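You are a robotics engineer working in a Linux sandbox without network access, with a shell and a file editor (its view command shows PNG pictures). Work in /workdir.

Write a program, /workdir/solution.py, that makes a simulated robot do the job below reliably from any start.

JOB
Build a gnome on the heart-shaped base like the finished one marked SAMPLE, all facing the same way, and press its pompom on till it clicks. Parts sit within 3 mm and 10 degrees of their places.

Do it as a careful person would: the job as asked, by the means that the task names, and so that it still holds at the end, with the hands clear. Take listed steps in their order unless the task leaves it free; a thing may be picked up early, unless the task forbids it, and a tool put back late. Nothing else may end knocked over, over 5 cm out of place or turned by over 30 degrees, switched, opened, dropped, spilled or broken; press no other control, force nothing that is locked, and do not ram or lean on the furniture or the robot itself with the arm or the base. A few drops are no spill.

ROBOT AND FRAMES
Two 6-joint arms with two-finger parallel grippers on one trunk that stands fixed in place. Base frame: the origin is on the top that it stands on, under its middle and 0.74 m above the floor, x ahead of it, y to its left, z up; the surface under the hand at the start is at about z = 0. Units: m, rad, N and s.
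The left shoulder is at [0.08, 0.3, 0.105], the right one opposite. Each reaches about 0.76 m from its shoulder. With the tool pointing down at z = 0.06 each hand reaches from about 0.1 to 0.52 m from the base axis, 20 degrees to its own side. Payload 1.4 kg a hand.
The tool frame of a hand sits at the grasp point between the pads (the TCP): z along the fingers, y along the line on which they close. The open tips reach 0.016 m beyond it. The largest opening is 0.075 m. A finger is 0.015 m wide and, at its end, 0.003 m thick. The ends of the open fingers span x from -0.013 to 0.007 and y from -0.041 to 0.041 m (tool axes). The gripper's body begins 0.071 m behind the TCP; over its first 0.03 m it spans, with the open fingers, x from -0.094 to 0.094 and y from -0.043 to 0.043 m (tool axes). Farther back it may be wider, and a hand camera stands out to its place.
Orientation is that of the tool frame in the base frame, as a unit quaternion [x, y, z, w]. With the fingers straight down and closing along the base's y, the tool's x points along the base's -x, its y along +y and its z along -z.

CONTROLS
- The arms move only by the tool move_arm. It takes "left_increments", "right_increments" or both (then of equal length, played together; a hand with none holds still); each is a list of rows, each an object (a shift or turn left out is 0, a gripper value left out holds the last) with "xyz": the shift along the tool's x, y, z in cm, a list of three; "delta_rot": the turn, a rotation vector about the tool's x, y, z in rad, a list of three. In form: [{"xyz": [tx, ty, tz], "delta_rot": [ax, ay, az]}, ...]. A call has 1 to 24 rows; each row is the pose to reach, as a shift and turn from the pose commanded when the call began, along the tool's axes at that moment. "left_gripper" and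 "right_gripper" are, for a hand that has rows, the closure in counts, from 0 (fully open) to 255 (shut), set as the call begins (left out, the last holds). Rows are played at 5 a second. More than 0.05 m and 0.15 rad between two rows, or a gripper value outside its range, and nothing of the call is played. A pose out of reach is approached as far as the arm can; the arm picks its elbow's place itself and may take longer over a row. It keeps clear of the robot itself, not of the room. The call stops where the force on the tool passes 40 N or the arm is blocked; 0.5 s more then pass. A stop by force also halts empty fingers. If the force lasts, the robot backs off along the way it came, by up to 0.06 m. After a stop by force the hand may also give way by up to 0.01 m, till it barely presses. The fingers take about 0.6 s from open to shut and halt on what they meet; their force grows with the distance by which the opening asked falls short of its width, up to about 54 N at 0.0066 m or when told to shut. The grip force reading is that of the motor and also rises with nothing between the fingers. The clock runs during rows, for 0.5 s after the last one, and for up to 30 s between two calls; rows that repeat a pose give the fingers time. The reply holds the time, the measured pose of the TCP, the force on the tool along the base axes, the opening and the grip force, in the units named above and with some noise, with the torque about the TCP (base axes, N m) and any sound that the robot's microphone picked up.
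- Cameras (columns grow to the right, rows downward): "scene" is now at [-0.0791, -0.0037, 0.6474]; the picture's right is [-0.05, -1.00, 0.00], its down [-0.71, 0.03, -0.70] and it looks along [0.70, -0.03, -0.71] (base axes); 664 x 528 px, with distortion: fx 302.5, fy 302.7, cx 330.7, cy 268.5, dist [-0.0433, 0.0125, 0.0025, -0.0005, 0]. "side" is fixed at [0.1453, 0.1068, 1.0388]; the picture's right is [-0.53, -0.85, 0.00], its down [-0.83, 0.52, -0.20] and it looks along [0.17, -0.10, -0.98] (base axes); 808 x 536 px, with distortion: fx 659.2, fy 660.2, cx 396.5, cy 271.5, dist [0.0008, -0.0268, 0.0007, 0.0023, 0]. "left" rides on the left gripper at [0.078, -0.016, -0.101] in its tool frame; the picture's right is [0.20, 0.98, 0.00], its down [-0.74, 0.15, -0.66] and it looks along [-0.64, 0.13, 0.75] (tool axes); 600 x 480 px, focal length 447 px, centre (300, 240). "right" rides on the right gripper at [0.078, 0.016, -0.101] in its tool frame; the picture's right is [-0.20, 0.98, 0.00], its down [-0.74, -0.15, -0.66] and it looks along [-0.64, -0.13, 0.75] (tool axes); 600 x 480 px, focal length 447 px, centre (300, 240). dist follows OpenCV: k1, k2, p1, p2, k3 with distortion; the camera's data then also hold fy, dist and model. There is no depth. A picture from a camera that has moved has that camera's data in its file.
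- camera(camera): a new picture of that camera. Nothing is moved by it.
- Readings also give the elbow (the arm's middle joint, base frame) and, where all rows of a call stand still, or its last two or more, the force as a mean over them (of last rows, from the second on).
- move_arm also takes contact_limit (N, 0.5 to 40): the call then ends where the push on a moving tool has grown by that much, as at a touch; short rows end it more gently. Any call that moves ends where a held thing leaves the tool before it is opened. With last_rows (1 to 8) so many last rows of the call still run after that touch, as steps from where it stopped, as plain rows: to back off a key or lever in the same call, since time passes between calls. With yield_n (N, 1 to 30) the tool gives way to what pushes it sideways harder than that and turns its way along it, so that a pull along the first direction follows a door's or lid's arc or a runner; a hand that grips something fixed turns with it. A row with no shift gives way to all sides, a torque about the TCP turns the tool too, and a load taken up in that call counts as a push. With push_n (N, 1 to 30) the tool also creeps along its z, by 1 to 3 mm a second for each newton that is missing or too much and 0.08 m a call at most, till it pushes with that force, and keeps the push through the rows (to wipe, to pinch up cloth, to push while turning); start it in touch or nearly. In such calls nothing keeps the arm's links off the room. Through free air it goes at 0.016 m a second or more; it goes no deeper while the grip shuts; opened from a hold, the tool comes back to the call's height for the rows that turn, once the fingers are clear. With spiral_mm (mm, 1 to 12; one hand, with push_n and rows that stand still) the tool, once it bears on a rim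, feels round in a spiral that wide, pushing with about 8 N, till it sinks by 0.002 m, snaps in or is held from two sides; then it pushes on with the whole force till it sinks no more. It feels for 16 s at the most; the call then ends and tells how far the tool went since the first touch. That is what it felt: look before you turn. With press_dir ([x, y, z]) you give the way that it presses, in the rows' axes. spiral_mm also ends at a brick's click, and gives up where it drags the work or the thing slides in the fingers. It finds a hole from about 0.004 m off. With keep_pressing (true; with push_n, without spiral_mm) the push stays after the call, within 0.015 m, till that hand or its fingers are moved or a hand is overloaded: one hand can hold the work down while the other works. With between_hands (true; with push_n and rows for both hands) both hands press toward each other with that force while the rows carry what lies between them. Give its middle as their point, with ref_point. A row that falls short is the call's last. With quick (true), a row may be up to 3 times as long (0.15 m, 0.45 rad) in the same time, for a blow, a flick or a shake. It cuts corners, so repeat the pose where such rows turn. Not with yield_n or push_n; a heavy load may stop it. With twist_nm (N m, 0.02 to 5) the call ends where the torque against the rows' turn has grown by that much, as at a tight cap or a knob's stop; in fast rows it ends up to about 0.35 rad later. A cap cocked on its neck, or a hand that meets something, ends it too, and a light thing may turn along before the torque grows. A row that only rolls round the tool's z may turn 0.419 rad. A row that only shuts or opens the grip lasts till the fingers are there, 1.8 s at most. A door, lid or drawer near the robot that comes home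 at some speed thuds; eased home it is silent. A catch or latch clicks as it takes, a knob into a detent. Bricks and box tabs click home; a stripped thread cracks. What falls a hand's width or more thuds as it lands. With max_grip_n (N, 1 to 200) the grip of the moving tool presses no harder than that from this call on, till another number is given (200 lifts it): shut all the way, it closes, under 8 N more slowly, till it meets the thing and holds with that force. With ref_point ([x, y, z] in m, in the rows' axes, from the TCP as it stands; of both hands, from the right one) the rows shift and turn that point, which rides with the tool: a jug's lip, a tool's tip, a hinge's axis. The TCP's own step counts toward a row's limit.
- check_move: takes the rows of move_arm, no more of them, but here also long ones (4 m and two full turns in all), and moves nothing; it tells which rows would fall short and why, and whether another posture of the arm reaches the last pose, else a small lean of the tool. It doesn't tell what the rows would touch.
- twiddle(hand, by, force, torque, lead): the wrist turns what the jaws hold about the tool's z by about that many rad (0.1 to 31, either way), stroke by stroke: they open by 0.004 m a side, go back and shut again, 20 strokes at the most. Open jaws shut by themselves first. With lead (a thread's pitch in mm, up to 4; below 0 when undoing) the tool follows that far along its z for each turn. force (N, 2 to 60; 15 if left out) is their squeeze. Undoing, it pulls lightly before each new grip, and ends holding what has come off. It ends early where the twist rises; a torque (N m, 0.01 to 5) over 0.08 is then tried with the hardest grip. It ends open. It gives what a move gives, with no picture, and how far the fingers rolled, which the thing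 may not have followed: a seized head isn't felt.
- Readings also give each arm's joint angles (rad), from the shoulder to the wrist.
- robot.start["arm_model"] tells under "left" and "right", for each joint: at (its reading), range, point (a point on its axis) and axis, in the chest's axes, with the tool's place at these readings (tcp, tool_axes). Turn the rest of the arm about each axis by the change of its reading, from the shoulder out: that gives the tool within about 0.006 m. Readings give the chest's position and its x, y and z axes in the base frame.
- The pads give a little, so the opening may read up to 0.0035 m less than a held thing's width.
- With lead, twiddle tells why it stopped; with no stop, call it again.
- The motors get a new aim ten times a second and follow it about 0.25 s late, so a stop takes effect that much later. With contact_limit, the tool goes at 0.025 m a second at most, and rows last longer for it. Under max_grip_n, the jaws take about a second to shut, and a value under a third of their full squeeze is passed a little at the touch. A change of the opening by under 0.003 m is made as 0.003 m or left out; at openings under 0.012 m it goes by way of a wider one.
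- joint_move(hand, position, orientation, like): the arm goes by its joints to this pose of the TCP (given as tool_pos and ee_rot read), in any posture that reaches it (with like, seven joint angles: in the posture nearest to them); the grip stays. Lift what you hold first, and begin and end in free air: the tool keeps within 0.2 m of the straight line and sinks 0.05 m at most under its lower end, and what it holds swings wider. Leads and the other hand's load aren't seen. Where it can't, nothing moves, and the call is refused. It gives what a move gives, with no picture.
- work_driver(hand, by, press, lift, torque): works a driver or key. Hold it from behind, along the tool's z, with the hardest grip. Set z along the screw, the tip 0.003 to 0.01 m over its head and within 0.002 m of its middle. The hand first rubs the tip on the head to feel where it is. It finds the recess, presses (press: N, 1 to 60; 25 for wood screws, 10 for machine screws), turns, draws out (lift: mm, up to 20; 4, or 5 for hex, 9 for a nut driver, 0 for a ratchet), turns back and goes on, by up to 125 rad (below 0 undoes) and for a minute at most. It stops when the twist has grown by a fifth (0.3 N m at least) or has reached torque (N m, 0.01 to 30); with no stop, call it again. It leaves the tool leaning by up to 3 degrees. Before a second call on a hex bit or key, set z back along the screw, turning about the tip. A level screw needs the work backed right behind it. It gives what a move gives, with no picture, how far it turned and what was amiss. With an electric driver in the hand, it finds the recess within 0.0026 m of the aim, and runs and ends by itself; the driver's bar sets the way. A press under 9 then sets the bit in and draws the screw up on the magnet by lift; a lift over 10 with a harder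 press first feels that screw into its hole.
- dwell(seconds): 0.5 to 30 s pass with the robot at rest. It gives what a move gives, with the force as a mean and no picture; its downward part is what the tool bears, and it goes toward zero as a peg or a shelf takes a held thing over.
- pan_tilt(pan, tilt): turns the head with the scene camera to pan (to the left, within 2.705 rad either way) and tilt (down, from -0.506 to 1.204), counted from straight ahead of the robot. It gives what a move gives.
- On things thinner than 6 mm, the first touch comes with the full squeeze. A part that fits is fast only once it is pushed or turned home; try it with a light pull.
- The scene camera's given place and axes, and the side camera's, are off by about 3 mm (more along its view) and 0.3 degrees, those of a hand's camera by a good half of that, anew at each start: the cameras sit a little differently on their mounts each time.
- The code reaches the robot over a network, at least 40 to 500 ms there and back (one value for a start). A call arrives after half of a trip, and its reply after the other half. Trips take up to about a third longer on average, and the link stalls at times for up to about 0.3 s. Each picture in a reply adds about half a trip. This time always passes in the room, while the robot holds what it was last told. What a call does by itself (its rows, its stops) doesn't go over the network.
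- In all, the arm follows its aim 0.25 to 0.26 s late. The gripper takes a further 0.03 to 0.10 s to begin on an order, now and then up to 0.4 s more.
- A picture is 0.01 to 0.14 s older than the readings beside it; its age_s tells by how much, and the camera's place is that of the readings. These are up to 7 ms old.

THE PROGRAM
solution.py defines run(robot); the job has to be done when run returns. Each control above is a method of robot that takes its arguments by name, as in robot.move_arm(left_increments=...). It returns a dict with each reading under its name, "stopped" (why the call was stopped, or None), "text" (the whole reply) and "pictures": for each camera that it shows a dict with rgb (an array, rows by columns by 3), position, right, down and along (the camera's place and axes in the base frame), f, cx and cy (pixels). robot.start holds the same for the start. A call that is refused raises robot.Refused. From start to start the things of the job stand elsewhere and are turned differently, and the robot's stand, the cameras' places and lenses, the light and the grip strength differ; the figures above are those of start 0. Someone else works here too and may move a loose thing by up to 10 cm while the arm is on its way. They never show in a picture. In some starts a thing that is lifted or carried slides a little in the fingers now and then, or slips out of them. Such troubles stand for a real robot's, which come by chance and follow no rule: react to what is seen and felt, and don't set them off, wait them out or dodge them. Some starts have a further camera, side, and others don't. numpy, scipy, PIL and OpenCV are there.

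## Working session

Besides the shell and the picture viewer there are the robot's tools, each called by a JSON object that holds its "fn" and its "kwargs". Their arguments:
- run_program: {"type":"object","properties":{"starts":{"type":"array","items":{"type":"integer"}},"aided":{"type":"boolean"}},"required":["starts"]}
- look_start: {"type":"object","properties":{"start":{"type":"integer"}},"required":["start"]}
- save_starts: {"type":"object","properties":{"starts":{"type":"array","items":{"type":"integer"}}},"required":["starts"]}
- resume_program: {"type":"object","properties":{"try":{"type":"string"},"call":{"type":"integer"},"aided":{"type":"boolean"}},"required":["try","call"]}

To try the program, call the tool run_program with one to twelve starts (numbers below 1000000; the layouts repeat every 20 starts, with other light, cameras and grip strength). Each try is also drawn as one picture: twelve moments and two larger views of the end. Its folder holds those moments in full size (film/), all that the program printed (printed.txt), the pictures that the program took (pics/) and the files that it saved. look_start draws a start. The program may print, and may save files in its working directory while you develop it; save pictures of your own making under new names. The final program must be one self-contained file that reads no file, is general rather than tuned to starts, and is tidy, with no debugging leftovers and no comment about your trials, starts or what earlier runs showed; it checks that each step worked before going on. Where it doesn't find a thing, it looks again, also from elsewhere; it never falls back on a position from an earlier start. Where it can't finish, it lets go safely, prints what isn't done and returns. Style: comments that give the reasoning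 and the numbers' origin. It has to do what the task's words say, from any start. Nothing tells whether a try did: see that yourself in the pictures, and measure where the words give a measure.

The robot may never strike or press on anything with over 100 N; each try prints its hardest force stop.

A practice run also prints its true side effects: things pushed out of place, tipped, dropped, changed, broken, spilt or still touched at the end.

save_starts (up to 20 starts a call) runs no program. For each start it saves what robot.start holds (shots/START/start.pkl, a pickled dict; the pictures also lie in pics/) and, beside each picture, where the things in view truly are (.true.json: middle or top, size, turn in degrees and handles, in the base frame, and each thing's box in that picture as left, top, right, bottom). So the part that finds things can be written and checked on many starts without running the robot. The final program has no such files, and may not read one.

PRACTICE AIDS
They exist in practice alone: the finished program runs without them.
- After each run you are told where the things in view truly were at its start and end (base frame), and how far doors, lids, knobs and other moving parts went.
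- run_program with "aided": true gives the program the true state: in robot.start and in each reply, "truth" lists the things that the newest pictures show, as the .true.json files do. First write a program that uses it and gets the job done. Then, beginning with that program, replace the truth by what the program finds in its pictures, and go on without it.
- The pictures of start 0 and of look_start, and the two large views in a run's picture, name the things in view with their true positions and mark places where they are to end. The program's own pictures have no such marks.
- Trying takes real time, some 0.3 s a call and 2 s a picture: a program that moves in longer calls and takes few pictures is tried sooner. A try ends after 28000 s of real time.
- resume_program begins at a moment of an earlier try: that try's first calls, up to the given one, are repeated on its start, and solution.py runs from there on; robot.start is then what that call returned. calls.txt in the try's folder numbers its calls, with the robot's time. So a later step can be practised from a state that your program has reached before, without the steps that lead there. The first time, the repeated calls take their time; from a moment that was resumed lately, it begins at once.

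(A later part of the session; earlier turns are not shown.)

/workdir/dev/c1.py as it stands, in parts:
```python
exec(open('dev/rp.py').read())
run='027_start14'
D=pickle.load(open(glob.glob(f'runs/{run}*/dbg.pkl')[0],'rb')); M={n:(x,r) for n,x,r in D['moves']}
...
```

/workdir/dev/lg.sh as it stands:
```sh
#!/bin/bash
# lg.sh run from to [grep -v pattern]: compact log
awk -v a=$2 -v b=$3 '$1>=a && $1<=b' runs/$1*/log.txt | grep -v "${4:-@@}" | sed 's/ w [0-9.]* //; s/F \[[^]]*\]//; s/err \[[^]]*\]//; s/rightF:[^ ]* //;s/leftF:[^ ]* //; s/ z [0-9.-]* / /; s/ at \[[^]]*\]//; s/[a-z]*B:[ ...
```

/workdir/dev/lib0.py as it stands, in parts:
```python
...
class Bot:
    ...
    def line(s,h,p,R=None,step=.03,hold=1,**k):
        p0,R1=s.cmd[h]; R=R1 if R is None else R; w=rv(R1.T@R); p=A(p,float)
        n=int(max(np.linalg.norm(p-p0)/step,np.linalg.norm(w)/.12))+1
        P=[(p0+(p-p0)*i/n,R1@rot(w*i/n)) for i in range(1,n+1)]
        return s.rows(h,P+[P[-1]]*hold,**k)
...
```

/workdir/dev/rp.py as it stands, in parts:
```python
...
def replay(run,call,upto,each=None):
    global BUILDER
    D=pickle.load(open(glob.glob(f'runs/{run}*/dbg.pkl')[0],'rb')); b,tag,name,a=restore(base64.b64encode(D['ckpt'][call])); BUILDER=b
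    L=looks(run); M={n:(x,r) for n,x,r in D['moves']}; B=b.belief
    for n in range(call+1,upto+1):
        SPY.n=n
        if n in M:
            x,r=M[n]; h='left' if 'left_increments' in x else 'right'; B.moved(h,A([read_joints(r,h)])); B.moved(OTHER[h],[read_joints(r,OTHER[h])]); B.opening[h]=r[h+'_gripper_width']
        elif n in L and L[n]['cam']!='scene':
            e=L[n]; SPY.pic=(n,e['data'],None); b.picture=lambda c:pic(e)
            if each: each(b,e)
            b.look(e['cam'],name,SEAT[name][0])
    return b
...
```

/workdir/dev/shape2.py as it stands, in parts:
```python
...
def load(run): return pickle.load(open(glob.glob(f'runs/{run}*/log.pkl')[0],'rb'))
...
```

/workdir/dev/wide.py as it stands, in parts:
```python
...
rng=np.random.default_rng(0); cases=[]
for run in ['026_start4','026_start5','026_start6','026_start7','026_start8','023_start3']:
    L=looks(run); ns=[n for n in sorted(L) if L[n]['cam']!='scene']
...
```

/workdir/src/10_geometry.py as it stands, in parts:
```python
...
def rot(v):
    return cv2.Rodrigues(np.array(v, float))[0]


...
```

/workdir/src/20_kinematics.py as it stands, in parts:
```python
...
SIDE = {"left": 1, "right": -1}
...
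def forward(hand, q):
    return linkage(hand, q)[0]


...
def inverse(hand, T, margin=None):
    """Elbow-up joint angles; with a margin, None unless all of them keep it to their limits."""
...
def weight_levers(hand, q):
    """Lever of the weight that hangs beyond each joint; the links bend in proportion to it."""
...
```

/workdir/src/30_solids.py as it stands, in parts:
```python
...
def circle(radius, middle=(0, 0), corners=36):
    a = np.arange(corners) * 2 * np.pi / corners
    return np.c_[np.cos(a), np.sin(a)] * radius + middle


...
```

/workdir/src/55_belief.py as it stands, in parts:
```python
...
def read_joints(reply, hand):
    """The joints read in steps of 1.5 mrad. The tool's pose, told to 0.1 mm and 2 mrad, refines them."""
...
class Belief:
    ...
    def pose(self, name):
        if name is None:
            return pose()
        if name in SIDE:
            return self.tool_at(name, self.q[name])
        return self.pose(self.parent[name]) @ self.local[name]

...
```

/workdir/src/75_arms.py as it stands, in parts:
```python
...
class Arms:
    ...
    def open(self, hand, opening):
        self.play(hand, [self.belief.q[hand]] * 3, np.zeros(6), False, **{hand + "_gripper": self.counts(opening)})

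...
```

{"fn": "run_program", "kwargs": {"starts": [14,17,18,19,20,21,22,23,24,26], "aided": true}}

```text
start 14: the program ran to its end; ended at 484 s after 308 calls; force stops 0; side effects: none; picture: runs/028_start14/film.png
truly, at the start (base frame, m): gnome base middle [0.336, 0.029, 0.064], turned 177.0 degrees; gnome shoe block middle [0.301, 0.367, 0.023], turned -101.0 degrees; gnome body middle [0.38, 0.261, 0.043], turned -101.0 degrees; gnome beard middle [0.397, 0.349, 0.052], turned -101.0 degrees; gnome nose middle [0.204, 0.07, 0.013], turned 17.0 degrees; gnome hat middle [0.374, -0.291, 0.075], turned -71.0 degrees; heart stake middle [0.359, -0.19, 0.054], turned -71.0 degrees; pink pompom middle [0.255, -0.253, 0.04], turned -71.0 degrees; beard board middle [0.34, 0.314, 0.041], turned -101.0 degrees; hat board middle [0.304, -0.257, 0.014], turned -71.0 degrees; sample gnome middle [0.586, -0.139, 0.121], turned -117.0 degrees
truly, at the end (base frame, m): gnome base middle [0.338, 0.029, 0.064], turned -118.0 degrees; gnome shoe block middle [0.35, 0.039, 0.028], turned -119.0 degrees; gnome body middle [0.36, 0.033, 0.064], turned -118.0 degrees; gnome beard middle [0.352, 0.037, 0.074], turned -117.0 degrees; gnome nose middle [0.331, 0.048, 0.105], turned 32.0 degrees; gnome hat middle [0.36, 0.033, 0.15], turned -117.0 degrees; heart stake middle [0.34, -0.031, 0.058], turned -118.0 degrees; pink pompom middle [0.36, 0.033, 0.2], turned -41.0 degrees; beard board middle [0.34, 0.315, 0.041], turned -101.0 degrees; hat board middle [0.304, -0.257, 0.014], turned -71.0 degrees
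300  466 !!  snap

start 17: the program ran to its end; ended at 603 s after 427 calls; force stops 0; side effects: none; picture: runs/028_start17/film.png
truly, at the start (base frame, m): gnome base middle [0.268, -0.095, 0.064], turned -76.0 degrees; gnome shoe block middle [0.247, 0.255, 0.023], turned -90.0 degrees; gnome body middle [0.345, 0.165, 0.043], turned -90.0 degrees; gnome beard middle [0.345, 0.255, 0.052], turned -90.0 degrees; gnome nose middle [0.105, -0.017, 0.013], turned 100.0 degrees; gnome hat middle [0.318, -0.461, 0.075], turned -106.0 degrees; heart stake middle [0.364, -0.371, 0.054], turned -106.0 degrees; pink pompom middle [0.243, -0.362, 0.04], turned -106.0 degrees; beard board middle [0.295, 0.21, 0.041], turned -90.0 degrees; sample gnome middle [0.529, -0.333, 0.121], turned -76.0 degrees; hat board middle [0.28, -0.393, 0.014], turned -106.0 degrees
truly, at the end (base frame, m): gnome base middle [0.264, -0.103, 0.064], turned -76.0 degrees; gnome shoe block middle [0.266, -0.088, 0.028], turned -76.0 degrees; gnome body middle [0.278, -0.085, 0.064], turned -77.0 degrees; gnome beard middle [0.268, -0.088, 0.074], turned -76.0 degrees; gnome nose middle [0.246, -0.093, 0.105], turned 69.0 degrees; gnome hat middle [0.278, -0.085, 0.15], turned -76.0 degrees; heart stake middle [0.302, -0.147, 0.058], turned -76.0 degrees; pink pompom middle [0.278, -0.085, 0.2], turned -17.0 degrees; hat board middle [0.28, -0.393, 0.014], turned -106.0 degrees; beard board middle [0.295, 0.21, 0.041], turned -90.0 degrees; sample gnome middle [0.529, -0.333, 0.121], turned -76.0 degrees
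419  585 !!  snap

start 18: the program ran to its end; ended at 686 s after 481 calls; force stops 0; side effects: none; picture: runs/028_start18/film.png
truly, at the start (base frame, m): gnome base middle [0.363, -0.055, 0.064], turned -176.0 degrees; gnome shoe block middle [0.297, 0.312, 0.023], turned -92.0 degrees; gnome body middle [0.391, 0.218, 0.043], turned -92.0 degrees; gnome beard middle [0.394, 0.308, 0.052], turned -92.0 degrees; gnome nose middle [0.379, 0.059, 0.013], turned 10.0 degrees; gnome hat middle [0.361, -0.368, 0.075], turned -93.0 degrees; heart stake middle [0.386, -0.27, 0.054], turned -93.0 degrees; pink pompom middle [0.265, -0.288, 0.04], turned -93.0 degrees; beard board middle [0.343, 0.265, 0.041], turned -92.0 degrees; hat board middle [0.309, -0.31, 0.014], turned -93.0 degrees; sample gnome middle [0.594, -0.277, 0.121], turned -63.0 degrees
truly, at the end (base frame, m): gnome base middle [0.366, -0.059, 0.064], turned -63.0 degrees; gnome shoe block middle [0.364, -0.044, 0.028], turned -63.0 degrees; gnome body middle [0.375, -0.038, 0.064], turned -63.0 degrees; gnome beard middle [0.366, -0.042, 0.074], turned -64.0 degrees; gnome nose middle [0.346, -0.053, 0.105], turned 84.0 degrees; gnome hat middle [0.376, -0.038, 0.15], turned -62.0 degrees; heart stake middle [0.419, -0.09, 0.058], turned -63.0 degrees; pink pompom middle [0.376, -0.038, 0.2], turned -77.0 degrees; hat board middle [0.309, -0.31, 0.014], turned -93.0 degrees; beard board middle [0.342, 0.265, 0.041], turned -93.0 degrees; sample gnome middle [0.594, -0.277, 0.121], turned -63.0 degrees
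147  176 TROUBLE the shoes doesn't go in
472  668 !!  snap

start 19: the program ran to its end; ended at 496 s after 294 calls; force stops 0; side effects: none; picture: runs/028_start19/film.png
truly, at the start (base frame, m): gnome base middle [0.312, -0.039, 0.064], turned 37.0 degrees; gnome shoe block middle [0.247, 0.355, 0.023], turned -90.0 degrees; gnome body middle [0.345, 0.265, 0.043], turned -90.0 degrees; gnome beard middle [0.345, 0.355, 0.052], turned -90.0 degrees; gnome nose middle [0.231, 0.115, 0.013], turned 17.0 degrees; gnome hat middle [0.303, -0.429, 0.075], turned -122.0 degrees; heart stake middle [0.372, -0.354, 0.054], turned -122.0 degrees; pink pompom middle [0.257, -0.312, 0.04], turned -122.0 degrees; beard board middle [0.295, 0.31, 0.041], turned -90.0 degrees; hat board middle [0.285, -0.353, 0.014], turned -122.0 degrees; sample gnome middle [0.528, -0.224, 0.121], turned -89.0 degrees
truly, at the end (base frame, m): gnome base middle [0.31, -0.042, 0.064], turned -89.0 degrees; gnome shoe block middle [0.315, -0.028, 0.028], turned -90.0 degrees; gnome body middle [0.328, -0.028, 0.064], turned -89.0 degrees; gnome beard middle [0.318, -0.028, 0.074], turned -90.0 degrees; gnome nose middle [0.294, -0.028, 0.105], turned 1.0 degrees; gnome hat middle [0.328, -0.028, 0.15], turned -89.0 degrees; heart stake middle [0.34, -0.093, 0.058], turned -89.0 degrees; pink pompom middle [0.328, -0.028, 0.2], turned -45.0 degrees; beard board middle [0.295, 0.311, 0.041], turned -90.0 degrees; hat board middle [0.285, -0.353, 0.014], turned -122.0 degrees; sample gnome middle [0.528, -0.224, 0.121], turned -89.0 degrees
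286  478 !!  snap

start 20: the program ran to its end; ended at 743 s after 530 calls; force stops 0; side effects: none; picture: runs/028_start20/film.png
truly, at the start (base frame, m): gnome base middle [0.349, -0.103, 0.064], turned 28.0 degrees; gnome shoe block middle [0.297, 0.305, 0.023], turned -90.0 degrees; gnome body middle [0.395, 0.215, 0.043], turned -90.0 degrees; gnome beard middle [0.395, 0.305, 0.052], turned -90.0 degrees; gnome nose middle [0.325, 0.122, 0.013], turned 130.0 degrees; gnome hat middle [0.391, -0.445, 0.075], turned -91.0 degrees; heart stake middle [0.412, -0.345, 0.054], turned -91.0 degrees; pink pompom middle [0.292, -0.369, 0.04], turned -91.0 degrees; beard board middle [0.345, 0.26, 0.041], turned -90.0 degrees; hat board middle [0.337, -0.39, 0.014], turned -91.0 degrees; sample gnome middle [0.599, -0.162, 0.121], turned -103.0 degrees
truly, at the end (base frame, m): gnome base middle [0.352, -0.099, 0.064], turned -104.0 degrees; gnome shoe block middle [0.362, -0.087, 0.028], turned -105.0 degrees; gnome body middle [0.374, -0.09, 0.064], turned -105.0 degrees; gnome beard middle [0.364, -0.088, 0.074], turned -105.0 degrees; gnome nose middle [0.341, -0.082, 0.105], turned 116.0 degrees; gnome hat middle [0.373, -0.09, 0.15], turned -105.0 degrees; heart stake middle [0.366, -0.156, 0.058], turned -104.0 degrees; pink pompom middle [0.373, -0.09, 0.2], turned -44.0 degrees; hat board middle [0.337, -0.39, 0.014], turned -91.0 degrees; beard board middle [0.345, 0.26, 0.041], turned -90.0 degrees
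 34   81 TROUBLE the left camera doesn't show the shoes
262  392 TROUBLE the beard doesn't go in
522  726 !!  snap

start 21: the program ran to its end; ended at 506 s after 318 calls; force stops 0; side effects: none; picture: runs/028_start21/film.png
truly, at the start (base frame, m): gnome base middle [0.259, -0.074, 0.064], turned 165.0 degrees; gnome shoe block middle [0.247, 0.255, 0.023], turned -90.0 degrees; gnome body middle [0.345, 0.165, 0.043], turned -90.0 degrees; gnome beard middle [0.345, 0.255, 0.052], turned -90.0 degrees; gnome nose middle [0.24, 0.165, 0.02], turned -90.0 degrees; gnome hat middle [0.332, -0.426, 0.075], turned -89.0 degrees; heart stake middle [0.35, -0.325, 0.054], turned -89.0 degrees; pink pompom middle [0.231, -0.352, 0.04], turned -89.0 degrees; sample gnome middle [0.522, -0.329, 0.121], turned -73.0 degrees; beard board middle [0.295, 0.21, 0.041], turned -90.0 degrees; hat board middle [0.276, -0.371, 0.014], turned -89.0 degrees
truly, at the end (base frame, m): gnome base middle [0.261, -0.075, 0.064], turned -74.0 degrees; gnome shoe block middle [0.262, -0.061, 0.028], turned -74.0 degrees; gnome body middle [0.274, -0.056, 0.064], turned -75.0 degrees; gnome beard middle [0.265, -0.06, 0.074], turned -74.0 degrees; gnome nose middle [0.242, -0.066, 0.105], turned -120.0 degrees; gnome hat middle [0.274, -0.057, 0.15], turned -73.0 degrees; heart stake middle [0.304, -0.117, 0.058], turned -74.0 degrees; pink pompom middle [0.274, -0.057, 0.2], turned -1.0 degrees; hat board middle [0.276, -0.371, 0.014], turned -89.0 degrees; beard board middle [0.294, 0.209, 0.041], turned -90.0 degrees; sample gnome middle [0.522, -0.329, 0.121], turned -73.0 degrees
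309  487 !!  snap

start 22: the program ran to its end; ended at 629 s after 321 calls; force stops 0; side effects: none; picture: runs/028_start22/film.png
truly, at the start (base frame, m): gnome base middle [0.307, -0.056, 0.064], turned -55.0 degrees; gnome shoe block middle [0.247, 0.355, 0.023], turned -90.0 degrees; gnome body middle [0.345, 0.265, 0.043], turned -90.0 degrees; gnome beard middle [0.345, 0.355, 0.052], turned -90.0 degrees; gnome nose middle [0.488, 0.102, 0.013], turned -131.0 degrees; gnome hat middle [0.311, -0.402, 0.075], turned -100.0 degrees; heart stake middle [0.347, -0.306, 0.054], turned -100.0 degrees; pink pompom middle [0.225, -0.311, 0.04], turned -100.0 degrees; beard board middle [0.295, 0.31, 0.041], turned -90.0 degrees; hat board middle [0.266, -0.338, 0.014], turned -100.0 degrees; sample gnome middle [0.54, -0.18, 0.121], turned -80.0 degrees
truly, at the end (base frame, m): gnome base middle [0.312, -0.054, 0.064], turned -80.0 degrees; gnome shoe block middle [0.315, -0.039, 0.028], turned -79.0 degrees; gnome body middle [0.327, -0.037, 0.064], turned -80.0 degrees; gnome beard middle [0.317, -0.038, 0.074], turned -80.0 degrees; gnome nose middle [0.294, -0.042, 0.105], turned -122.0 degrees; gnome hat middle [0.327, -0.037, 0.15], turned -80.0 degrees; heart stake middle [0.347, -0.101, 0.058], turned -80.0 degrees; pink pompom middle [0.327, -0.037, 0.2], turned -82.0 degrees; hat board middle [0.266, -0.338, 0.014], turned -100.0 degrees; beard board middle [0.295, 0.31, 0.041], turned -90.0 degrees; sample gnome middle [0.54, -0.18, 0.121], turned -80.0 degrees
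313  607 !!  snap

start 23: the program ran to its end; ended at 613 s after 386 calls; force stops 0; side effects: none; picture: runs/028_start23/film.png
truly, at the start (base frame, m): gnome base middle [0.315, -0.006, 0.064], turned -99.0 degrees; gnome shoe block middle [0.249, 0.313, 0.023], turned -92.0 degrees; gnome body middle [0.343, 0.22, 0.043], turned -92.0 degrees; gnome beard middle [0.347, 0.31, 0.052], turned -92.0 degrees; gnome nose middle [0.292, -0.146, 0.013], turned -110.0 degrees; gnome hat middle [0.342, -0.336, 0.075], turned -71.0 degrees; heart stake middle [0.328, -0.235, 0.054], turned -71.0 degrees; pink pompom middle [0.223, -0.297, 0.04], turned -71.0 degrees; beard board middle [0.295, 0.267, 0.041], turned -92.0 degrees; sample gnome middle [0.526, -0.265, 0.121], turned -74.0 degrees; hat board middle [0.273, -0.301, 0.014], turned -71.0 degrees
truly, at the end (base frame, m): gnome base middle [0.316, -0.009, 0.064], turned -75.0 degrees; gnome shoe block middle [0.317, 0.006, 0.028], turned -74.0 degrees; gnome body middle [0.33, 0.01, 0.064], turned -75.0 degrees; gnome beard middle [0.32, 0.007, 0.074], turned -74.0 degrees; gnome nose middle [0.297, 0.001, 0.105], turned -62.0 degrees; gnome hat middle [0.329, 0.01, 0.15], turned -74.0 degrees; heart stake middle [0.358, -0.051, 0.058], turned -75.0 degrees; pink pompom middle [0.329, 0.01, 0.2], turned -44.0 degrees; beard board middle [0.295, 0.267, 0.041], turned -92.0 degrees; hat board middle [0.273, -0.301, 0.014], turned -71.0 degrees; sample gnome middle [0.526, -0.265, 0.121], turned -74.0 degrees
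378  595 !!  snap

start 24: the program ran to its end; ended at 608 s after 335 calls; force stops 0; side effects: none; picture: runs/028_start24/film.png
truly, at the start (base frame, m): gnome base middle [0.357, -0.125, 0.064], turned 75.0 degrees; gnome shoe block middle [0.297, 0.205, 0.023], turned -90.0 degrees; gnome body middle [0.395, 0.115, 0.043], turned -90.0 degrees; gnome beard middle [0.395, 0.205, 0.052], turned -90.0 degrees; gnome nose middle [0.214, -0.118, 0.013], turned 69.0 degrees; gnome hat middle [0.343, -0.521, 0.075], turned -111.0 degrees; heart stake middle [0.397, -0.435, 0.054], turned -111.0 degrees; pink pompom middle [0.277, -0.415, 0.04], turned -111.0 degrees; beard board middle [0.345, 0.16, 0.041], turned -90.0 degrees; hat board middle [0.311, -0.45, 0.014], turned -111.0 degrees
truly, at the end (base frame, m): gnome base middle [0.356, -0.118, 0.064], turned -79.0 degrees; gnome shoe block middle [0.359, -0.103, 0.028], turned -79.0 degrees; gnome body middle [0.372, -0.1, 0.064], turned -78.0 degrees; gnome beard middle [0.362, -0.102, 0.074], turned -80.0 degrees; gnome nose middle [0.338, -0.106, 0.105], turned 51.0 degrees; gnome hat middle [0.372, -0.1, 0.15], turned -79.0 degrees; heart stake middle [0.396, -0.163, 0.058], turned -79.0 degrees; pink pompom middle [0.372, -0.1, 0.2], turned -63.0 degrees; hat board middle [0.311, -0.45, 0.014], turned -111.0 degrees; beard board middle [0.345, 0.16, 0.041], turned -90.0 degrees; sample gnome middle [0.598, -0.265, 0.121], turned -79.0 degrees
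327  589 !!  snap

start 26: the program ran to its end; ended at 558 s after 305 calls; force stops 0; side effects: none; picture: runs/028_start26/film.png
truly, at the start (base frame, m): gnome base middle [0.31, 0.026, 0.064], turned -123.0 degrees; gnome shoe block middle [0.297, 0.405, 0.023], turned -90.0 degrees; gnome body middle [0.395, 0.315, 0.043], turned -90.0 degrees; gnome beard middle [0.395, 0.405, 0.052], turned -90.0 degrees; gnome nose middle [0.29, 0.315, 0.02], turned -90.0 degrees; gnome hat middle [0.369, -0.281, 0.075], turned -97.0 degrees; heart stake middle [0.402, -0.184, 0.054], turned -97.0 degrees; pink pompom middle [0.28, -0.193, 0.04], turned -97.0 degrees; beard board middle [0.345, 0.36, 0.041], turned -90.0 degrees; hat board middle [0.322, -0.219, 0.014], turned -97.0 degrees; sample gnome middle [0.6, -0.15, 0.121], turned -98.0 degrees
truly, at the end (base frame, m): gnome base middle [0.308, 0.024, 0.064], turned -97.0 degrees; gnome shoe block middle [0.315, 0.037, 0.028], turned -97.0 degrees; gnome body middle [0.327, 0.035, 0.064], turned -97.0 degrees; gnome beard middle [0.318, 0.037, 0.074], turned -97.0 degrees; gnome nose middle [0.294, 0.04, 0.105], turned -111.0 degrees; gnome hat middle [0.327, 0.036, 0.15], turned -97.0 degrees; heart stake middle [0.331, -0.032, 0.058], turned -98.0 degrees; pink pompom middle [0.327, 0.036, 0.2], turned -79.0 degrees; beard board middle [0.345, 0.36, 0.041], turned -90.0 degrees; hat board middle [0.322, -0.219, 0.014], turned -97.0 degrees
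252  460 TROUBLE the left camera doesn't show the pompom
297  540 !!  snap
```

```bash
cd /workdir; mkdir -p bak; cp -r src bak/src028; for s in 17 18 20 23; do echo $s $(grep "CKPT" runs/028_start$s/log.txt | awk '{print $1 substr($5,1,1) $6}'); done; dev/lg.sh 028_start18 33 75 | cut -c1-170
```

```text
17 12ashoes 43ishoes 91abody 122ibody 145abeard 159ibeard 278anose 293inose 314astake 327istake 349ahat 361ihat 381apompom 395ipompom
18 12ashoes 25ishoes 154ishoes 179abody 233ibody 255abeard 269ibeard 303anose 319inose 342astake 357istake 391ahat 403ihat 428apompom 450ipompom
20 12ashoes 38ashoes 50ishoes 74abody 90ibody 113abeard 126ibeard 270ibeard 323anose 338inose 413astake 427istake 448ahat 463ihat 490apompom 502ipompom
23 12ashoes 26ishoes 54abody 69ibody 94abeard 108ibeard 131anose 154inose 178astake 213istake 286ahat 301ihat 330apompom 353ipompom
 33 78 move l .-..++ [shoes xy [-0.5 0.7] (entry+3.6) rot [-0.5 -0.1 0.4]]
 34 79 move l .-.+.. [shoes xy [1.1 -0.9] (entry+2.9) rot [-0.9 -0.5 0.3]]
 35 80 move l .-.-.. [shoes xy [-1.6 1.7] (entry+5.0) rot [-0.2 0.2 0.4]]
 36 82 move l .-.+.. [shoes xy [0.2 -0.2] (entry+3.7) rot [-0.7 -0.2 0.3]]
 37 82 look l shoes:.85/243/0 base:.88/87/0 stake:.71/97/0 pompom:.62/80/0 [shoes xy [0.4 -0.1] (entry+3.5) rot [-0.7 -0.2 0.2]]
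 38 82 look r base:.76/162/1 shoes:.84/147/1 [shoes xy [0.4 -0.0] (entry+3.4) rot [-0.7 -0.2 0.2]]
 39 84 move l .+.... [shoes xy [-0.5 0.6] (entry+1.4) rot [-0.6 -0.2 0.3]]
 40 84 look l shoes:.85/243/0 base:.90/81/0 stake:.69/94/0 pompom:.65/81/0 [shoes xy [-0.3 0.7] (entry+1.9) rot [-0.5 -0.1 0.2]]
 41 84 look r base:.78/159/2 shoes:.87/145/1 [shoes xy [-0.3 0.6] (entry+2.0) rot [-0.5 -0.1 0.2]]
 42 86 move l .-.... [shoes xy [-0.7 0.4] (entry+2.8) rot [-0.5 -0.0 0.2]]
 43 87 move l .....+ [shoes xy [-0.3 0.5] (entry+2.7) rot [-0.5 -0.3 0.5]]
 44 87 look l shoes:.86/243/0 base:.90/82/1 stake:.65/96/0 pompom:.63/81/0 [shoes xy [-0.0 0.5] (entry+2.2) rot [-0.5 -0.3 0.4]]
 45 87 look r base:.80/159/1 shoes:.85/146/1 [shoes xy [-0.1 0.6] (entry+2.1) rot [-0.5 -0.3 0.4]]
 46 90 move l .+.... [shoes xy [-0.4 1.0] (entry+1.7) rot [-0.5 -0.3 0.4]]
 47 90 look l shoes:.86/243/0 base:.91/83/0 stake:.69/97/0 pompom:.70/81/0 [shoes xy [-0.5 1.2] (entry+2.1) rot [-0.4 -0.2 0.4]]
 48 90 look r base:.79/159/0 shoes:.85/144/0 [shoes xy [-0.5 1.1] (entry+2.1) rot [-0.4 -0.2 0.4]]
 49 92 move l .-.... [shoes xy [-0.8 1.4] (entry+3.1) rot [-0.3 -0.1 0.4]]
 50 93 move l .-.+.. [shoes xy [-0.2 0.9] (entry+5.0) rot [-0.1 0.0 0.4]]
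 51 94 move l ...+.. [shoes xy [1.6 -0.3] (entry+3.7) rot [-0.5 -0.4 0.3]]
 52 95 move l .....- [shoes xy [1.1 -0.4] (entry+3.7) rot [-0.5 0.0 -0.0]]
 53 95 look l shoes:.85/243/0 base:.89/87/0 stake:.68/96/0 pompom:.61/80/0 [shoes xy [0.9 -0.5] (entry+3.3) rot [-0.6 0.0 0.0]]
 54 95 look r base:.79/159/0 shoes:.85/143/0 [shoes xy [0.9 -0.5] (entry+3.3) rot [-0.6 0.0 0.0]]
 55 98 move l .+.... [shoes xy [1.2 -0.8] (entry+0.2) rot [-0.8 -0.3 -0.0]]
 56 98 look l shoes:.86/243/0 base:.91/85/0 stake:.72/92/0 pompom:.66/80/0 [shoes xy [1.1 -0.7] (entry+0.6) rot [-0.7 -0.2 -0.0]]
 57 98 look r base:.78/158/0 shoes:.86/142/0 [shoes xy [1.1 -0.8] (entry+0.7) rot [-0.7 -0.2 -0.0]]
 58 100 move l .-.... [shoes xy [0.9 -1.1] (entry+1.3) rot [-0.7 -0.2 0.0]]
 59 101 move l .-.-.. [shoes xy [0.2 -0.4] (entry+2.3) rot [-0.5 0.0 0.1]]
 60 103 move l .-..-- [shoes xy [0.3 -0.2] (entry+4.9) rot [-0.2 0.6 -0.4]]
 61 104 move l .....- [shoes xy [-0.4 0.0] (entry+4.3) rot [-0.2 1.2 -0.9]]
 62 104 look l shoes:.86/243/0 base:.88/84/1 stake:.70/100/0 pompom:.64/80/0 [shoes xy [-0.3 -0.1] (entry+3.7) rot [-0.2 1.1 -0.9]]
 63 104 look r base:.78/160/5 shoes:.83/146/1 [shoes xy [-0.3 0.0] (entry+3.6) rot [-0.2 1.1 -0.9]]
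 64 106 move l .+.... [shoes xy [-0.6 -0.0] (entry+2.8) rot [-0.3 1.1 -0.8]]
 65 106 look l shoes:.86/243/0 base:.89/81/1 stake:.68/99/0 pompom:.67/80/0 [shoes xy [-0.6 0.1] (entry+3.4) rot [-0.2 1.1 -0.9]]
 66 106 look r base:.78/160/1 shoes:.84/143/1 [shoes xy [-0.6 0.1] (entry+3.4) rot [-0.2 1.2 -0.9]]
 67 108 move l .-.... [shoes xy [-0.9 0.0] (entry+4.1) rot [-0.2 1.3 -0.8]]
 68 110 move l ....-+ [shoes xy [0.6 0.6] (entry+4.3) rot [-0.0 0.7 -0.7]]
 69 110 look l shoes:.85/243/0 base:.91/85/1 stake:.71/103/0 pompom:.62/80/0 [shoes xy [0.5 0.6] (entry+3.8) rot [-0.1 0.6 -0.7]]
 70 110 look r base:.79/160/1 shoes:.84/146/1 [shoes xy [0.5 0.6] (entry+3.7) rot [-0.0 0.7 -0.7]]
 71 112 move l .+.... [shoes xy [0.7 0.4] (entry+1.1) rot [-0.2 0.5 -0.7]]
 72 112 look l shoes:.86/243/0 base:.91/84/0 stake:.69/99/0 pompom:.64/80/0 [shoes xy [0.7 0.5] (entry+1.7) rot [-0.2 0.5 -0.7]]
 73 112 look r base:.77/158/1 shoes:.83/143/1 [shoes xy [0.8 0.4] (entry+1.8) rot [-0.1 0.5 -0.7]]
 74 114 move l .-.... [shoes xy [0.9 0.3] (entry+2.8) rot [-0.1 0.6 -0.7]]
 75 115 move l .-..+. [shoes xy [-0.8 -0.2] (entry+5.3) rot [-0.0 1.2 -0.3]]
```

```bash
cd /workdir; cat > dev/c4.py <<'E'
exec(open('dev/rp.py').read())
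run,a,b,j=sys.argv[1],int(sys.argv[2]),int(sys.argv[3]),int(sys.argv[4])
D=pickle.load(open(f'runs/{run}/dbg.pkl','rb')); cmd={h:forward(h,read_joints(D['start'],h)) for h in SIDE}; last={}
for n,x,r in D['moves']:
    h='left' if 'left_increments' in x else 'right'; row=x[h+'_increments'][-1]; cmd[h]=cmd[h]@pose(rot(row['delta_rot']),A(row['xyz'])/100)
    c,q=inverse(h,cmd[h]),read_joints(r,h)
    if a<=n<=b and 'lag' in r: print(n,h[0],'way',None if r['way'] is None else int(r['way'][j]),'dcmd %.0f dq %.0f cmd-q %.0f'%((c-last[h][0])[j]*1e3,(q-last[h][1])[j]*1e3,(c-q)[j]*1e3),'lag',r['lag'][j]*1000,'Fz',r[h+'_wrist_force'][2])
    last[h]=c,q
E
python dev/c4.py 028_start18 20 92 1; dev/lg.sh 028_start18 147 179 look
```

```text
20 l way None dcmd 13 dq 15 cmd-q 2 lag [-2.6  5.6] Fz 2.0
22 l way 0 dcmd -4 dq -1 cmd-q -2 lag [-2.6  5.6] Fz 0.6
23 l way 0 dcmd -1 dq 0 cmd-q -3 lag [-2.6  5.6] Fz 0.6
24 l way None dcmd -63 dq -62 cmd-q -3 lag [1.5 5.2] Fz -2.5
26 l way None dcmd 1125 dq 1111 cmd-q 11 lag [5.2 5.5] Fz -2.3
27 r way None dcmd 177 dq 168 cmd-q 2 lag [-5.1  8.7] Fz -2.2
30 l way None dcmd -18 dq -1 cmd-q -7 lag [-0.1  6.5] Fz 1.2
33 l way -1 dcmd -2 dq 0 cmd-q -9 lag [-2.1  6.7] Fz -0.6
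34 l way -1 dcmd -2 dq -1 cmd-q -11 lag [-3.7  6.8] Fz -0.5
35 l way -1 dcmd -1 dq 0 cmd-q -12 lag [-5.2  6.9] Fz -0.9
36 l way -1 dcmd -2 dq -0 cmd-q -13 lag [-6.5  6.9] Fz -0.7
39 l way 1 dcmd 33 dq 3 cmd-q 16 lag [-6.5  6.9] Fz 0.7
42 l way -1 dcmd -33 dq -2 cmd-q -15 lag [-7.3  6.9] Fz -0.9
43 l way 0 dcmd 8 dq -0 cmd-q -7 lag [-7.3  6.9] Fz -0.5
46 l way 1 dcmd 23 dq 1 cmd-q 15 lag [-7.3  6.9] Fz 1.7
49 l way -1 dcmd -30 dq -2 cmd-q -14 lag [-7.1  6.9] Fz 0.4
50 l way -1 dcmd -5 dq -6 cmd-q -13 lag [-6.7  6.9] Fz 0.9
51 l way 0 dcmd 6 dq 1 cmd-q -7 lag [-6.7  6.9] Fz -0.1
52 l way 0 dcmd 1 dq -0 cmd-q -7 lag [-6.7  6.9] Fz 0.0
55 l way 1 dcmd 26 dq 4 cmd-q 15 lag [-6.7  6.9] Fz 0.6
58 l way -1 dcmd -33 dq -1 cmd-q -17 lag [-8.5  6.9] Fz -1.0
59 l way -1 dcmd -2 dq -1 cmd-q -18 lag [-9.7  6.9] Fz -0.3
60 l way -1 dcmd -2 dq -5 cmd-q -15 lag [-8.9  6.9] Fz 0.0
61 l way 0 dcmd 6 dq 0 cmd-q -9 lag [-8.9  6.9] Fz -1.3
64 l way 1 dcmd 27 dq 2 cmd-q 16 lag [-8.9  6.9] Fz 1.3
67 l way -1 dcmd -34 dq -2 cmd-q -16 lag [-9.0  6.9] Fz -0.1
68 l way 0 dcmd 7 dq 0 cmd-q -9 lag [-9.0  6.9] Fz 0.3
71 l way 1 dcmd 27 dq 3 cmd-q 15 lag [-9.0  6.9] Fz -0.9
74 l way -1 dcmd -34 dq -2 cmd-q -17 lag [-9.6  6.9] Fz 0.2
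75 l way -1 dcmd -3 dq -6 cmd-q -14 lag [-8.5  6.9] Fz -0.3
78 l way 1 dcmd 34 dq 3 cmd-q 17 lag [-8.5  6.9] Fz 0.5
81 l way -1 dcmd -36 dq -1 cmd-q -17 lag [-9.1  6.9] Fz -0.1
82 l way 0 dcmd 8 dq 1 cmd-q -10 lag [-9.1  6.9] Fz -0.6
85 l way 1 dcmd 27 dq 4 cmd-q 13 lag [-9.1  6.9] Fz 0.1
88 l way -1 dcmd -33 dq -2 cmd-q -19 lag [-10.3   6.9] Fz -2.0
89 l way -1 dcmd -4 dq -5 cmd-q -17 lag [-10.2   6.9] Fz -0.7
92 l way 1 dcmd 34 dq 2 cmd-q 15 lag [-10.2   6.9] Fz 0.2
147 176 move l .-.... [shoes xy [0.9 -2.5] (entry+2.0) rot [-0.3 1.0 -0.0]]
147 176 TROUBLE the shoes doesn't go in
148 178 move l ...... [shoes xy [1.4 -2.9] (entry+0.7) rot [-0.4 0.9 -0.0]]
149 181 move l 7 [shoes xy [3.7 -3.9] (entry+97.7) rot [0.1 1.4 -0.2]]
150 182 move r 2 [shoes xy [3.5 -3.9] (entry+97.9) rot [0.1 1.4 -0.2]]
152 189 move l 28 
153 193 move r 16 
154 193 survey wall 0.587 base:.87/161/0 base:361,-51,0/-176 sample:593,-273,0/-63 shoes:211,361,196/-73 body:388,221,15/-93 beard:401,311,69/-92 nose
154 193 == CKPT insert shoes
156 202 move l 28 [shoes xy [-0.1 -0.6] (entry+20.6) rot [-0.0 0.1 0.0]]
157 208 move r 20 [shoes xy [-0.1 -0.2] (entry+21.0) rot [0.0 0.1 0.0]]
160 211 move l 3 [shoes xy [1.1 1.0] (entry+4.7) rot [-0.1 -0.1 -0.4]]
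163 213 move l ....+. [shoes xy [0.2 0.1] (entry+4.1) rot [-0.4 0.1 -0.1]]
166 215 move l .+.... [shoes xy [-0.3 0.6] (entry-5.5) rot [-1.2 -0.8 -0.1]]
169 218 move l 5 [shoes xy [0.0 0.6] (entry-32.0) rot [-0.5 -0.2 -0.2]]
170 220 move l 5 [shoes xy [0.2 0.3] (entry-53.4) rot [0.3 0.3 0.1]]
171 222 move l 5 [shoes xy [0.1 -0.2] (entry-78.5) rot [0.2 0.2 0.1]]
172 224 move l 5 [shoes xy [0.0 -0.3] (entry-103.5) rot [0.1 -0.0 -0.1]]
173 225 move l 1 [shoes xy [-0.7 0.1] (entry-107.6) rot [0.2 0.0 0.0]]
176 227 move l ...... 
177 229 move l 3 
179 229 == CKPT arrange body
179 229 == take base right cost 0.2 az 90 pitch 36 turn 68
```

```bash
cd /workdir; dev/lg.sh 028_start20 128 175 "look l" | cut -c1-150; dev/lg.sh 028_start20 262 323 "look" | grep -A1 '\.+\.\.\.\.' | head -30
```

```text
129 235 move r 31 [beard xy [0.5 -1.8] (entry+25.0) rot [0.2 -0.4 -0.0]]
131 235 look r base:.75/120/1 beard:.51/134/1 body:.86/145/0 shoes:.79/66/2 [beard xy [0.6 -1.8] (entry+25.0) rot [0.1 -0.4 -0.2]]
132 239 move l 4 [beard xy [1.2 -0.6] (entry+1.8) rot [-0.6 0.2 0.1]]
134 239 look r MISSING base:.78/112/0 beard:X body:.87/148/0 shoes:.80/59/0 (retried) [beard xy [1.4 -0.8] (entry+1.5) rot [-0.6 0.2 -0.0]]
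135 241 move l .-..+. [beard xy [0.3 -0.5] (entry+2.8) rot [-0.3 0.3 0.0]]
137 241 look r base:.77/114/0 beard:.46/136/1 body:.87/148/0 shoes:.81/53/0 [beard xy [0.5 -0.5] (entry+2.5) rot [-0.4 0.3 0.0]]
138 245 move l .+.... [beard xy [0.4 0.1] (entry-1.5) rot [-0.6 0.7 0.0]]
140 245 look r MISSING base:.77/110/0 beard:X body:.88/148/0 shoes:.79/55/0 (retried) [beard xy [0.5 0.1] (entry-1.1) rot [-0.6 0.7 0.0]]
141 248 move l .-.... [beard xy [0.7 0.5] (entry+0.1) rot [-0.4 0.5 0.0]]
142 249 move l .-...- [beard xy [0.0 0.3] (entry+2.6) rot [-0.2 0.7 -0.5]]
144 249 look r base:.76/113/0 beard:.49/137/1 body:.87/148/0 shoes:.84/52/0 [beard xy [-0.1 0.3] (entry+2.2) rot [-0.2 0.7 -0.5]]
145 253 move l .+.... [beard xy [-0.0 1.0] (entry+1.4) rot [-0.1 0.8 -0.4]]
147 253 look r base:.77/112/2 beard:.45/136/1 body:.87/148/1 shoes:.80/52/0 [beard xy [0.3 1.0] (entry+1.7) rot [-0.1 0.7 -0.5]]
148 256 move l .-.... [beard xy [0.4 0.9] (entry+1.6) rot [-0.1 0.7 -0.5]]
149 257 move l .-..-. [beard xy [1.8 -0.4] (entry+3.6) rot [-0.2 0.1 -0.8]]
150 258 move l ....+. [beard xy [0.8 0.6] (entry+4.1) rot [0.1 0.3 -0.5]]
151 259 move l ....-- [beard xy [0.9 0.8] (entry+4.2) rot [0.1 0.4 -0.9]]
152 260 move l ...+.. [beard xy [-0.1 -0.0] (entry+3.2) rot [-0.0 0.7 -0.9]]
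153 262 move l .....+ [beard xy [0.1 0.0] (entry+3.4) rot [-0.0 0.3 -0.3]]
155 262 look r beard:.45/139/0 base:.78/114/0 body:.87/148/0 shoes:.84/54/0 (retried) [beard xy [0.3 0.1] (entry+3.1) rot [-0.0 0.3 -0.3]]
156 264 move l .+.... [beard xy [0.3 0.2] (entry-0.0) rot [-0.1 0.5 -0.4]]
158 264 look r base:.80/111/0 beard:.50/136/2 body:.87/148/0 shoes:.86/52/0 [beard xy [0.0 0.1] (entry-0.7) rot [-0.2 0.5 -0.4]]
159 268 move l .+.... [beard xy [-0.3 -0.0] (entry-1.5) rot [-0.2 0.6 -0.4]]
160 269 move l .-.... [beard xy [-0.3 -0.2] (entry+0.9) rot [-0.0 0.4 -0.4]]
161 270 move l .-...- [beard xy [-0.8 -0.2] (entry+6.3) rot [0.5 0.2 -0.6]]
162 271 move l .+.... [beard xy [-0.8 0.1] (entry+4.5) rot [0.5 0.2 -0.6]]
164 271 look r MISSING base:.77/116/0 beard:X body:.87/148/0 shoes:.79/55/0 (retried) [beard xy [-0.5 0.2] (entry+4.9) rot [0.5 0.2 -0.6]]
165 275 move l .+.... [beard xy [-0.8 0.3] (entry-1.7) rot [0.0 0.7 -0.6]]
167 275 look r base:.79/111/0 beard:.48/137/1 body:.88/148/0 shoes:.82/57/0 [beard xy [-0.7 0.1] (entry-1.5) rot [0.1 0.7 -0.7]]
168 277 move l .-.... [beard xy [-0.7 -0.1] (entry-0.2) rot [0.1 0.6 -0.6]]
169 279 move l .-..++ [beard xy [0.1 1.0] (entry+3.7) rot [0.8 -0.5 1.0]]
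171 279 look r MISSING base:.78/118/4 beard:X body:.88/148/1 shoes:.80/58/0 (retried) [beard xy [-0.3 1.0] (entry+3.4) rot [0.8 -0.5 1.0]]
172 284 move l .+.... [beard xy [-0.1 1.7] (entry+1.9) rot [0.8 -0.4 1.0]]
174 284 look r MISSING base:.79/116/1 beard:X body:.87/148/0 shoes:.82/58/0 (retried) [beard xy [0.5 2.2] (entry+2.7) rot [0.9 -0.5 1.0]]
175 288 move l .-.... [beard xy [0.6 2.3] (entry+3.4) rot [1.0 -0.6 1.0]]
283 435 move l .+.... [beard xy [0.2 -0.2] (entry+1.1) rot [-0.6 0.1 0.6]]
286 437 move l .-.... [beard xy [-0.1 -1.3] (entry+2.4) rot [-0.6 0.1 0.5]]
--
295 448 move l .+.... [beard xy [-1.7 -1.6] (entry-0.8) rot [-0.4 0.5 -0.6]]
298 451 move l .-.... [beard xy [-1.6 -2.0] (entry-0.2) rot [-0.3 0.4 -0.7]]
--
303 457 move l .+.... [beard xy [-0.3 -0.5] (entry-0.8) rot [0.0 0.1 -0.6]]
306 459 move l .-.... [beard xy [-2.2 -2.6] (entry+2.1) rot [0.2 0.0 -0.7]]
--
313 467 move l .+.... [beard xy [-0.7 0.5] (entry-2.8) rot [0.4 0.2 -0.6]]
316 471 move l 4 [beard xy [-0.2 -0.7] (entry-32.2) rot [-0.3 0.3 -0.2]]
```

```bash
cd /workdir; cat > dev/lagdata.py <<'E'
exec(open('dev/rp.py').read())
out={}
for d in sorted(glob.glob('runs/02[678]*/dbg.pkl')):
    if '027_start14' in d or '026_start4' in d or '026_start9' in d: continue
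    D=pickle.load(open(d,'rb')); cmd={h:forward(h,read_joints(D['start'],h)) for h in SIDE}; cur={h:read_joints(D['start'],h) for h in SIDE}; lc=dict(cur)
    log={int(l.split()[0]):l for l in open(d.replace('dbg.pkl','log.txt')) if ' move ' in l}
    for n,x,r in D['moves']:
        h='left' if 'left_increments' in x else 'right'; cs=[inverse(h,cmd[h]@pose(rot(row['delta_rot']),A(row['xyz'])/100)) for row in x[h+'_increments']]
        row=x[h+'_increments'][-1]; cmd[h]=cmd[h]@pose(rot(row['delta_rot']),A(row['xyz'])/100); q=read_joints(r,h)
        out.setdefault((d[5:-8],h),[]).append(dict(n=n,cs=A([lc[h]]+cs),q0=cur[h],q=q,way=r.get('way'),goal=r.get('goal'),lever=weight_levers(h,q),w=r[h+'_gripper_width'],near='entry' in log.get(n,''),lag=r.get('lag')))
        lc[h]=cs[-1]; cur={k:read_joints(r,k) for k in SIDE}
pickle.dump(out,open('dev/lag.pkl','wb'))
E
python dev/lagdata.py; cat > dev/c5.py <<'E'
import pickle,numpy as np,cv2,sys
D=pickle.load(open('dev/lag.pkl','rb')); j=int(sys.argv[1]); ims=[]
for k in list(D)[-24:]:
    im=np.full((200,200,3),255,np.uint8); cv2.line(im,(0,100),(200,100),(200,200,200)); [cv2.line(im,(0,100+s*40),(200,100+s*40),(230,230,230)) for s in(-1,1,2,-2)]
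    for m in D[k]:
        dq=(m['q']-m['q0'])[j]; e=(m['cs'][-1]-m['q'])[j]
        if abs(dq)<.0025 or m['goal'] is None: continue
        last=(m['cs'][-1]-m['cs'][max(0,len(m['cs'])-5)])[j]
        slow=m['way'] is not None
        c=((0,0,255) if dq>0 else (255,0,0)) if slow else ((150,180,255) if last>0 else (255,200,150))
        cv2.circle(im,(int(abs(m['lever'][j])/float(sys.argv[2])*200),int(100-e*4000)),2,c,-1)
    cv2.putText(im,k[0][9:]+k[1][0],(3,14),0,.5,(0,0,0),1); im[:,-1]=im[-1]=0; ims.append(im)
cv2.imwrite('v/a.png',np.vstack([np.hstack(ims[i:i+6]) for i in range(0,24,6)]))
E
python dev/c5.py 1 .4
```

```text
(no output)
```

View /workdir/v/a.png

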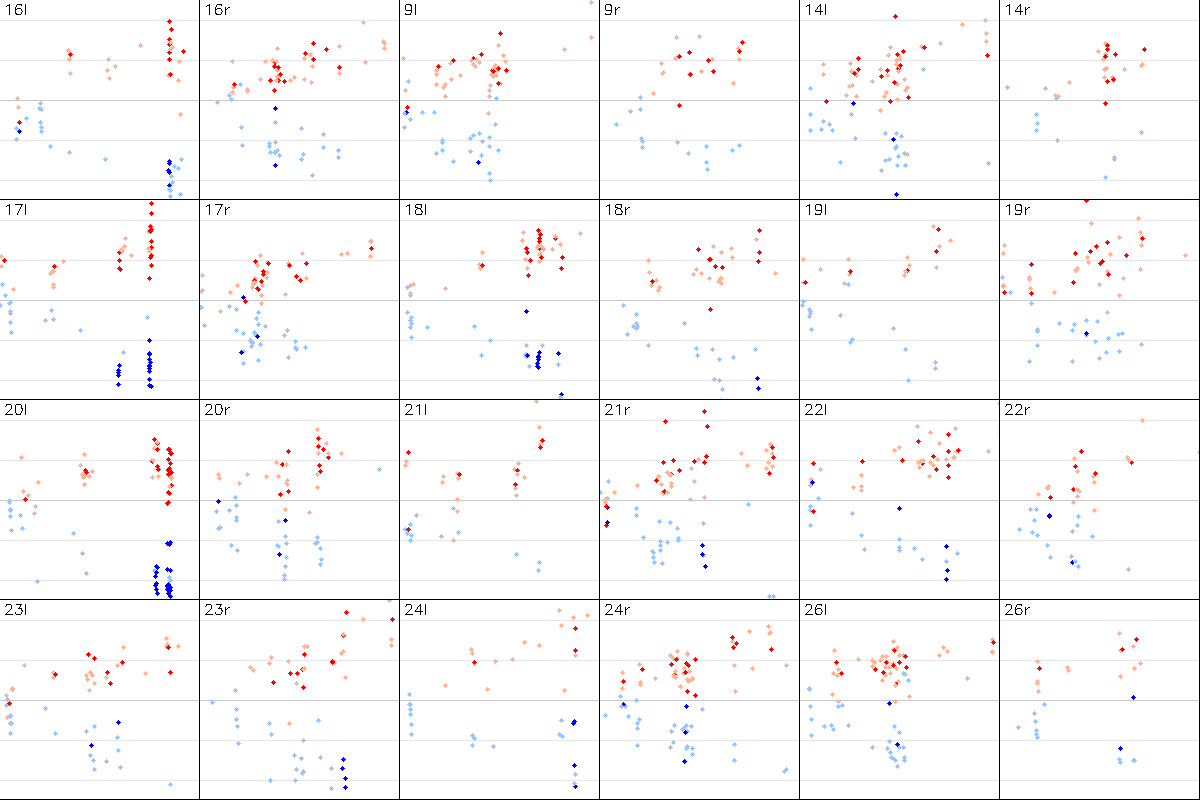

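```bash
cd /workdir; cat > dev/c6.py <<'E'
import pickle,numpy as np
np.set_printoptions(precision=1,suppress=True,linewidth=170)
D=pickle.load(open('dev/lag.pkl','rb'))
for j in range(6):
    X=[];Y=[];G=[];S=[]
    for g,k in enumerate(D):
        for m in D[k]:
            dq=(m['q']-m['q0'])[j]; e=(m['cs'][-1]-m['q'])[j]; d=np.diff(m['cs'][:,j]); w=np.sign(dq)
            if abs(dq)<.003 or m['goal'] is None or abs(e)>.035 or (w*d[-6:]<-.002).any(): continue
            if m['way'] is not None and (m['way'][j]!=w or (m['near'] and j==1 and w>0 and abs(m['way']).sum()==1) or (abs(m['way'])%1>0).any() or abs(m['way']).sum()>=5): continue
            L=m['lever'][j]; X.append([w,w*abs(L),1,L]); Y.append(e*1e3); G.append(g); S.append(m['way'] is not None)
    X,Y,G,S=map(np.array,(X,Y,G,S)); c=np.linalg.lstsq(X,Y,rcond=None)[0]; r=Y-X@c
    print(j,len(Y),'pooled',c,'rms %.1f'%r.std(),'slow',np.linalg.lstsq(X[S],Y[S],rcond=None)[0],S.sum(),'|L| %.2f..%.2f'%tuple(np.percentile(abs(X[:,3]),[5,95])))
    f=X[:,:2]@c[:2]; P=[];R=[]
    for g in set(G):
        i=G==g
        if i.sum()>12: Z=np.c_[f[i],X[i,2:]]; p=np.linalg.lstsq(np.vstack([Z,np.diag([0,0,.03])]),np.r_[Y[i],0,0,0],rcond=None)[0]; P.append(p); R+=list(Y[i]-Z@p)
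    print('    per arm scale %.2f sd %.2f'%(np.mean(P,0)[0],np.std(P,0)[0]),'sag',np.mean(P,0)[1:],'sd',np.std(P,0)[1:],'res %.1f'%np.std(R))
E
python dev/c6.py
```

```text
0 1444 pooled [ 3.7  0.  -0.   0. ] rms 3.2 slow [ 3.5  0.  -0.3  0. ] 68 |L| 0.00..0.00
    per arm scale 1.00 sd 0.20 sag [-0.  0.] sd [0.9 0. ] res 3.0
1 2037 pooled [ 2.6 39.7 -0.1 -9.4] rms 4.0 slow [  4.   35.9  -0.5 -10.4] 333 |L| 0.02..0.34
    per arm scale 0.99 sd 0.07 sag [-0.1 -9. ] sd [1.6 8.5] res 3.8
2 2168 pooled [ 6.7 11.5 -0.9 -3.5] rms 5.2 slow [ 21.5 -54.2 -32.2 115.4] 172 |L| 0.25..0.30
    per arm scale 1.00 sd 0.10 sag [-0.2 -6.3] sd [16.6 61.4] res 4.9
3 2392 pooled [  6.8  21.6   1.1 -47.9] rms 5.9 slow [  4.7  21.7   2.3 -76.7] 383 |L| 0.01..0.10
    per arm scale 1.01 sd 0.15 sag [  1.1 -44.8] sd [ 1.8 38.8] res 5.5
4 1453 pooled [  4.7 109.5  -0.1 -70.1] rms 4.0 slow [  4.4 100.4   0.3 -53.2] 164 |L| 0.00..0.04
    per arm scale 1.01 sd 0.17 sag [ -0.2 -67.3] sd [ 0.8 40.5] res 3.7
5 1653 pooled [ 5.9  0.  -0.   0. ] rms 3.8 slow [ 7.1  0.  -0.   0. ] 338 |L| 0.00..0.00
    per arm scale 1.00 sd 0.21 sag [0.1 0. ] sd [1. 0.] res 3.5
```

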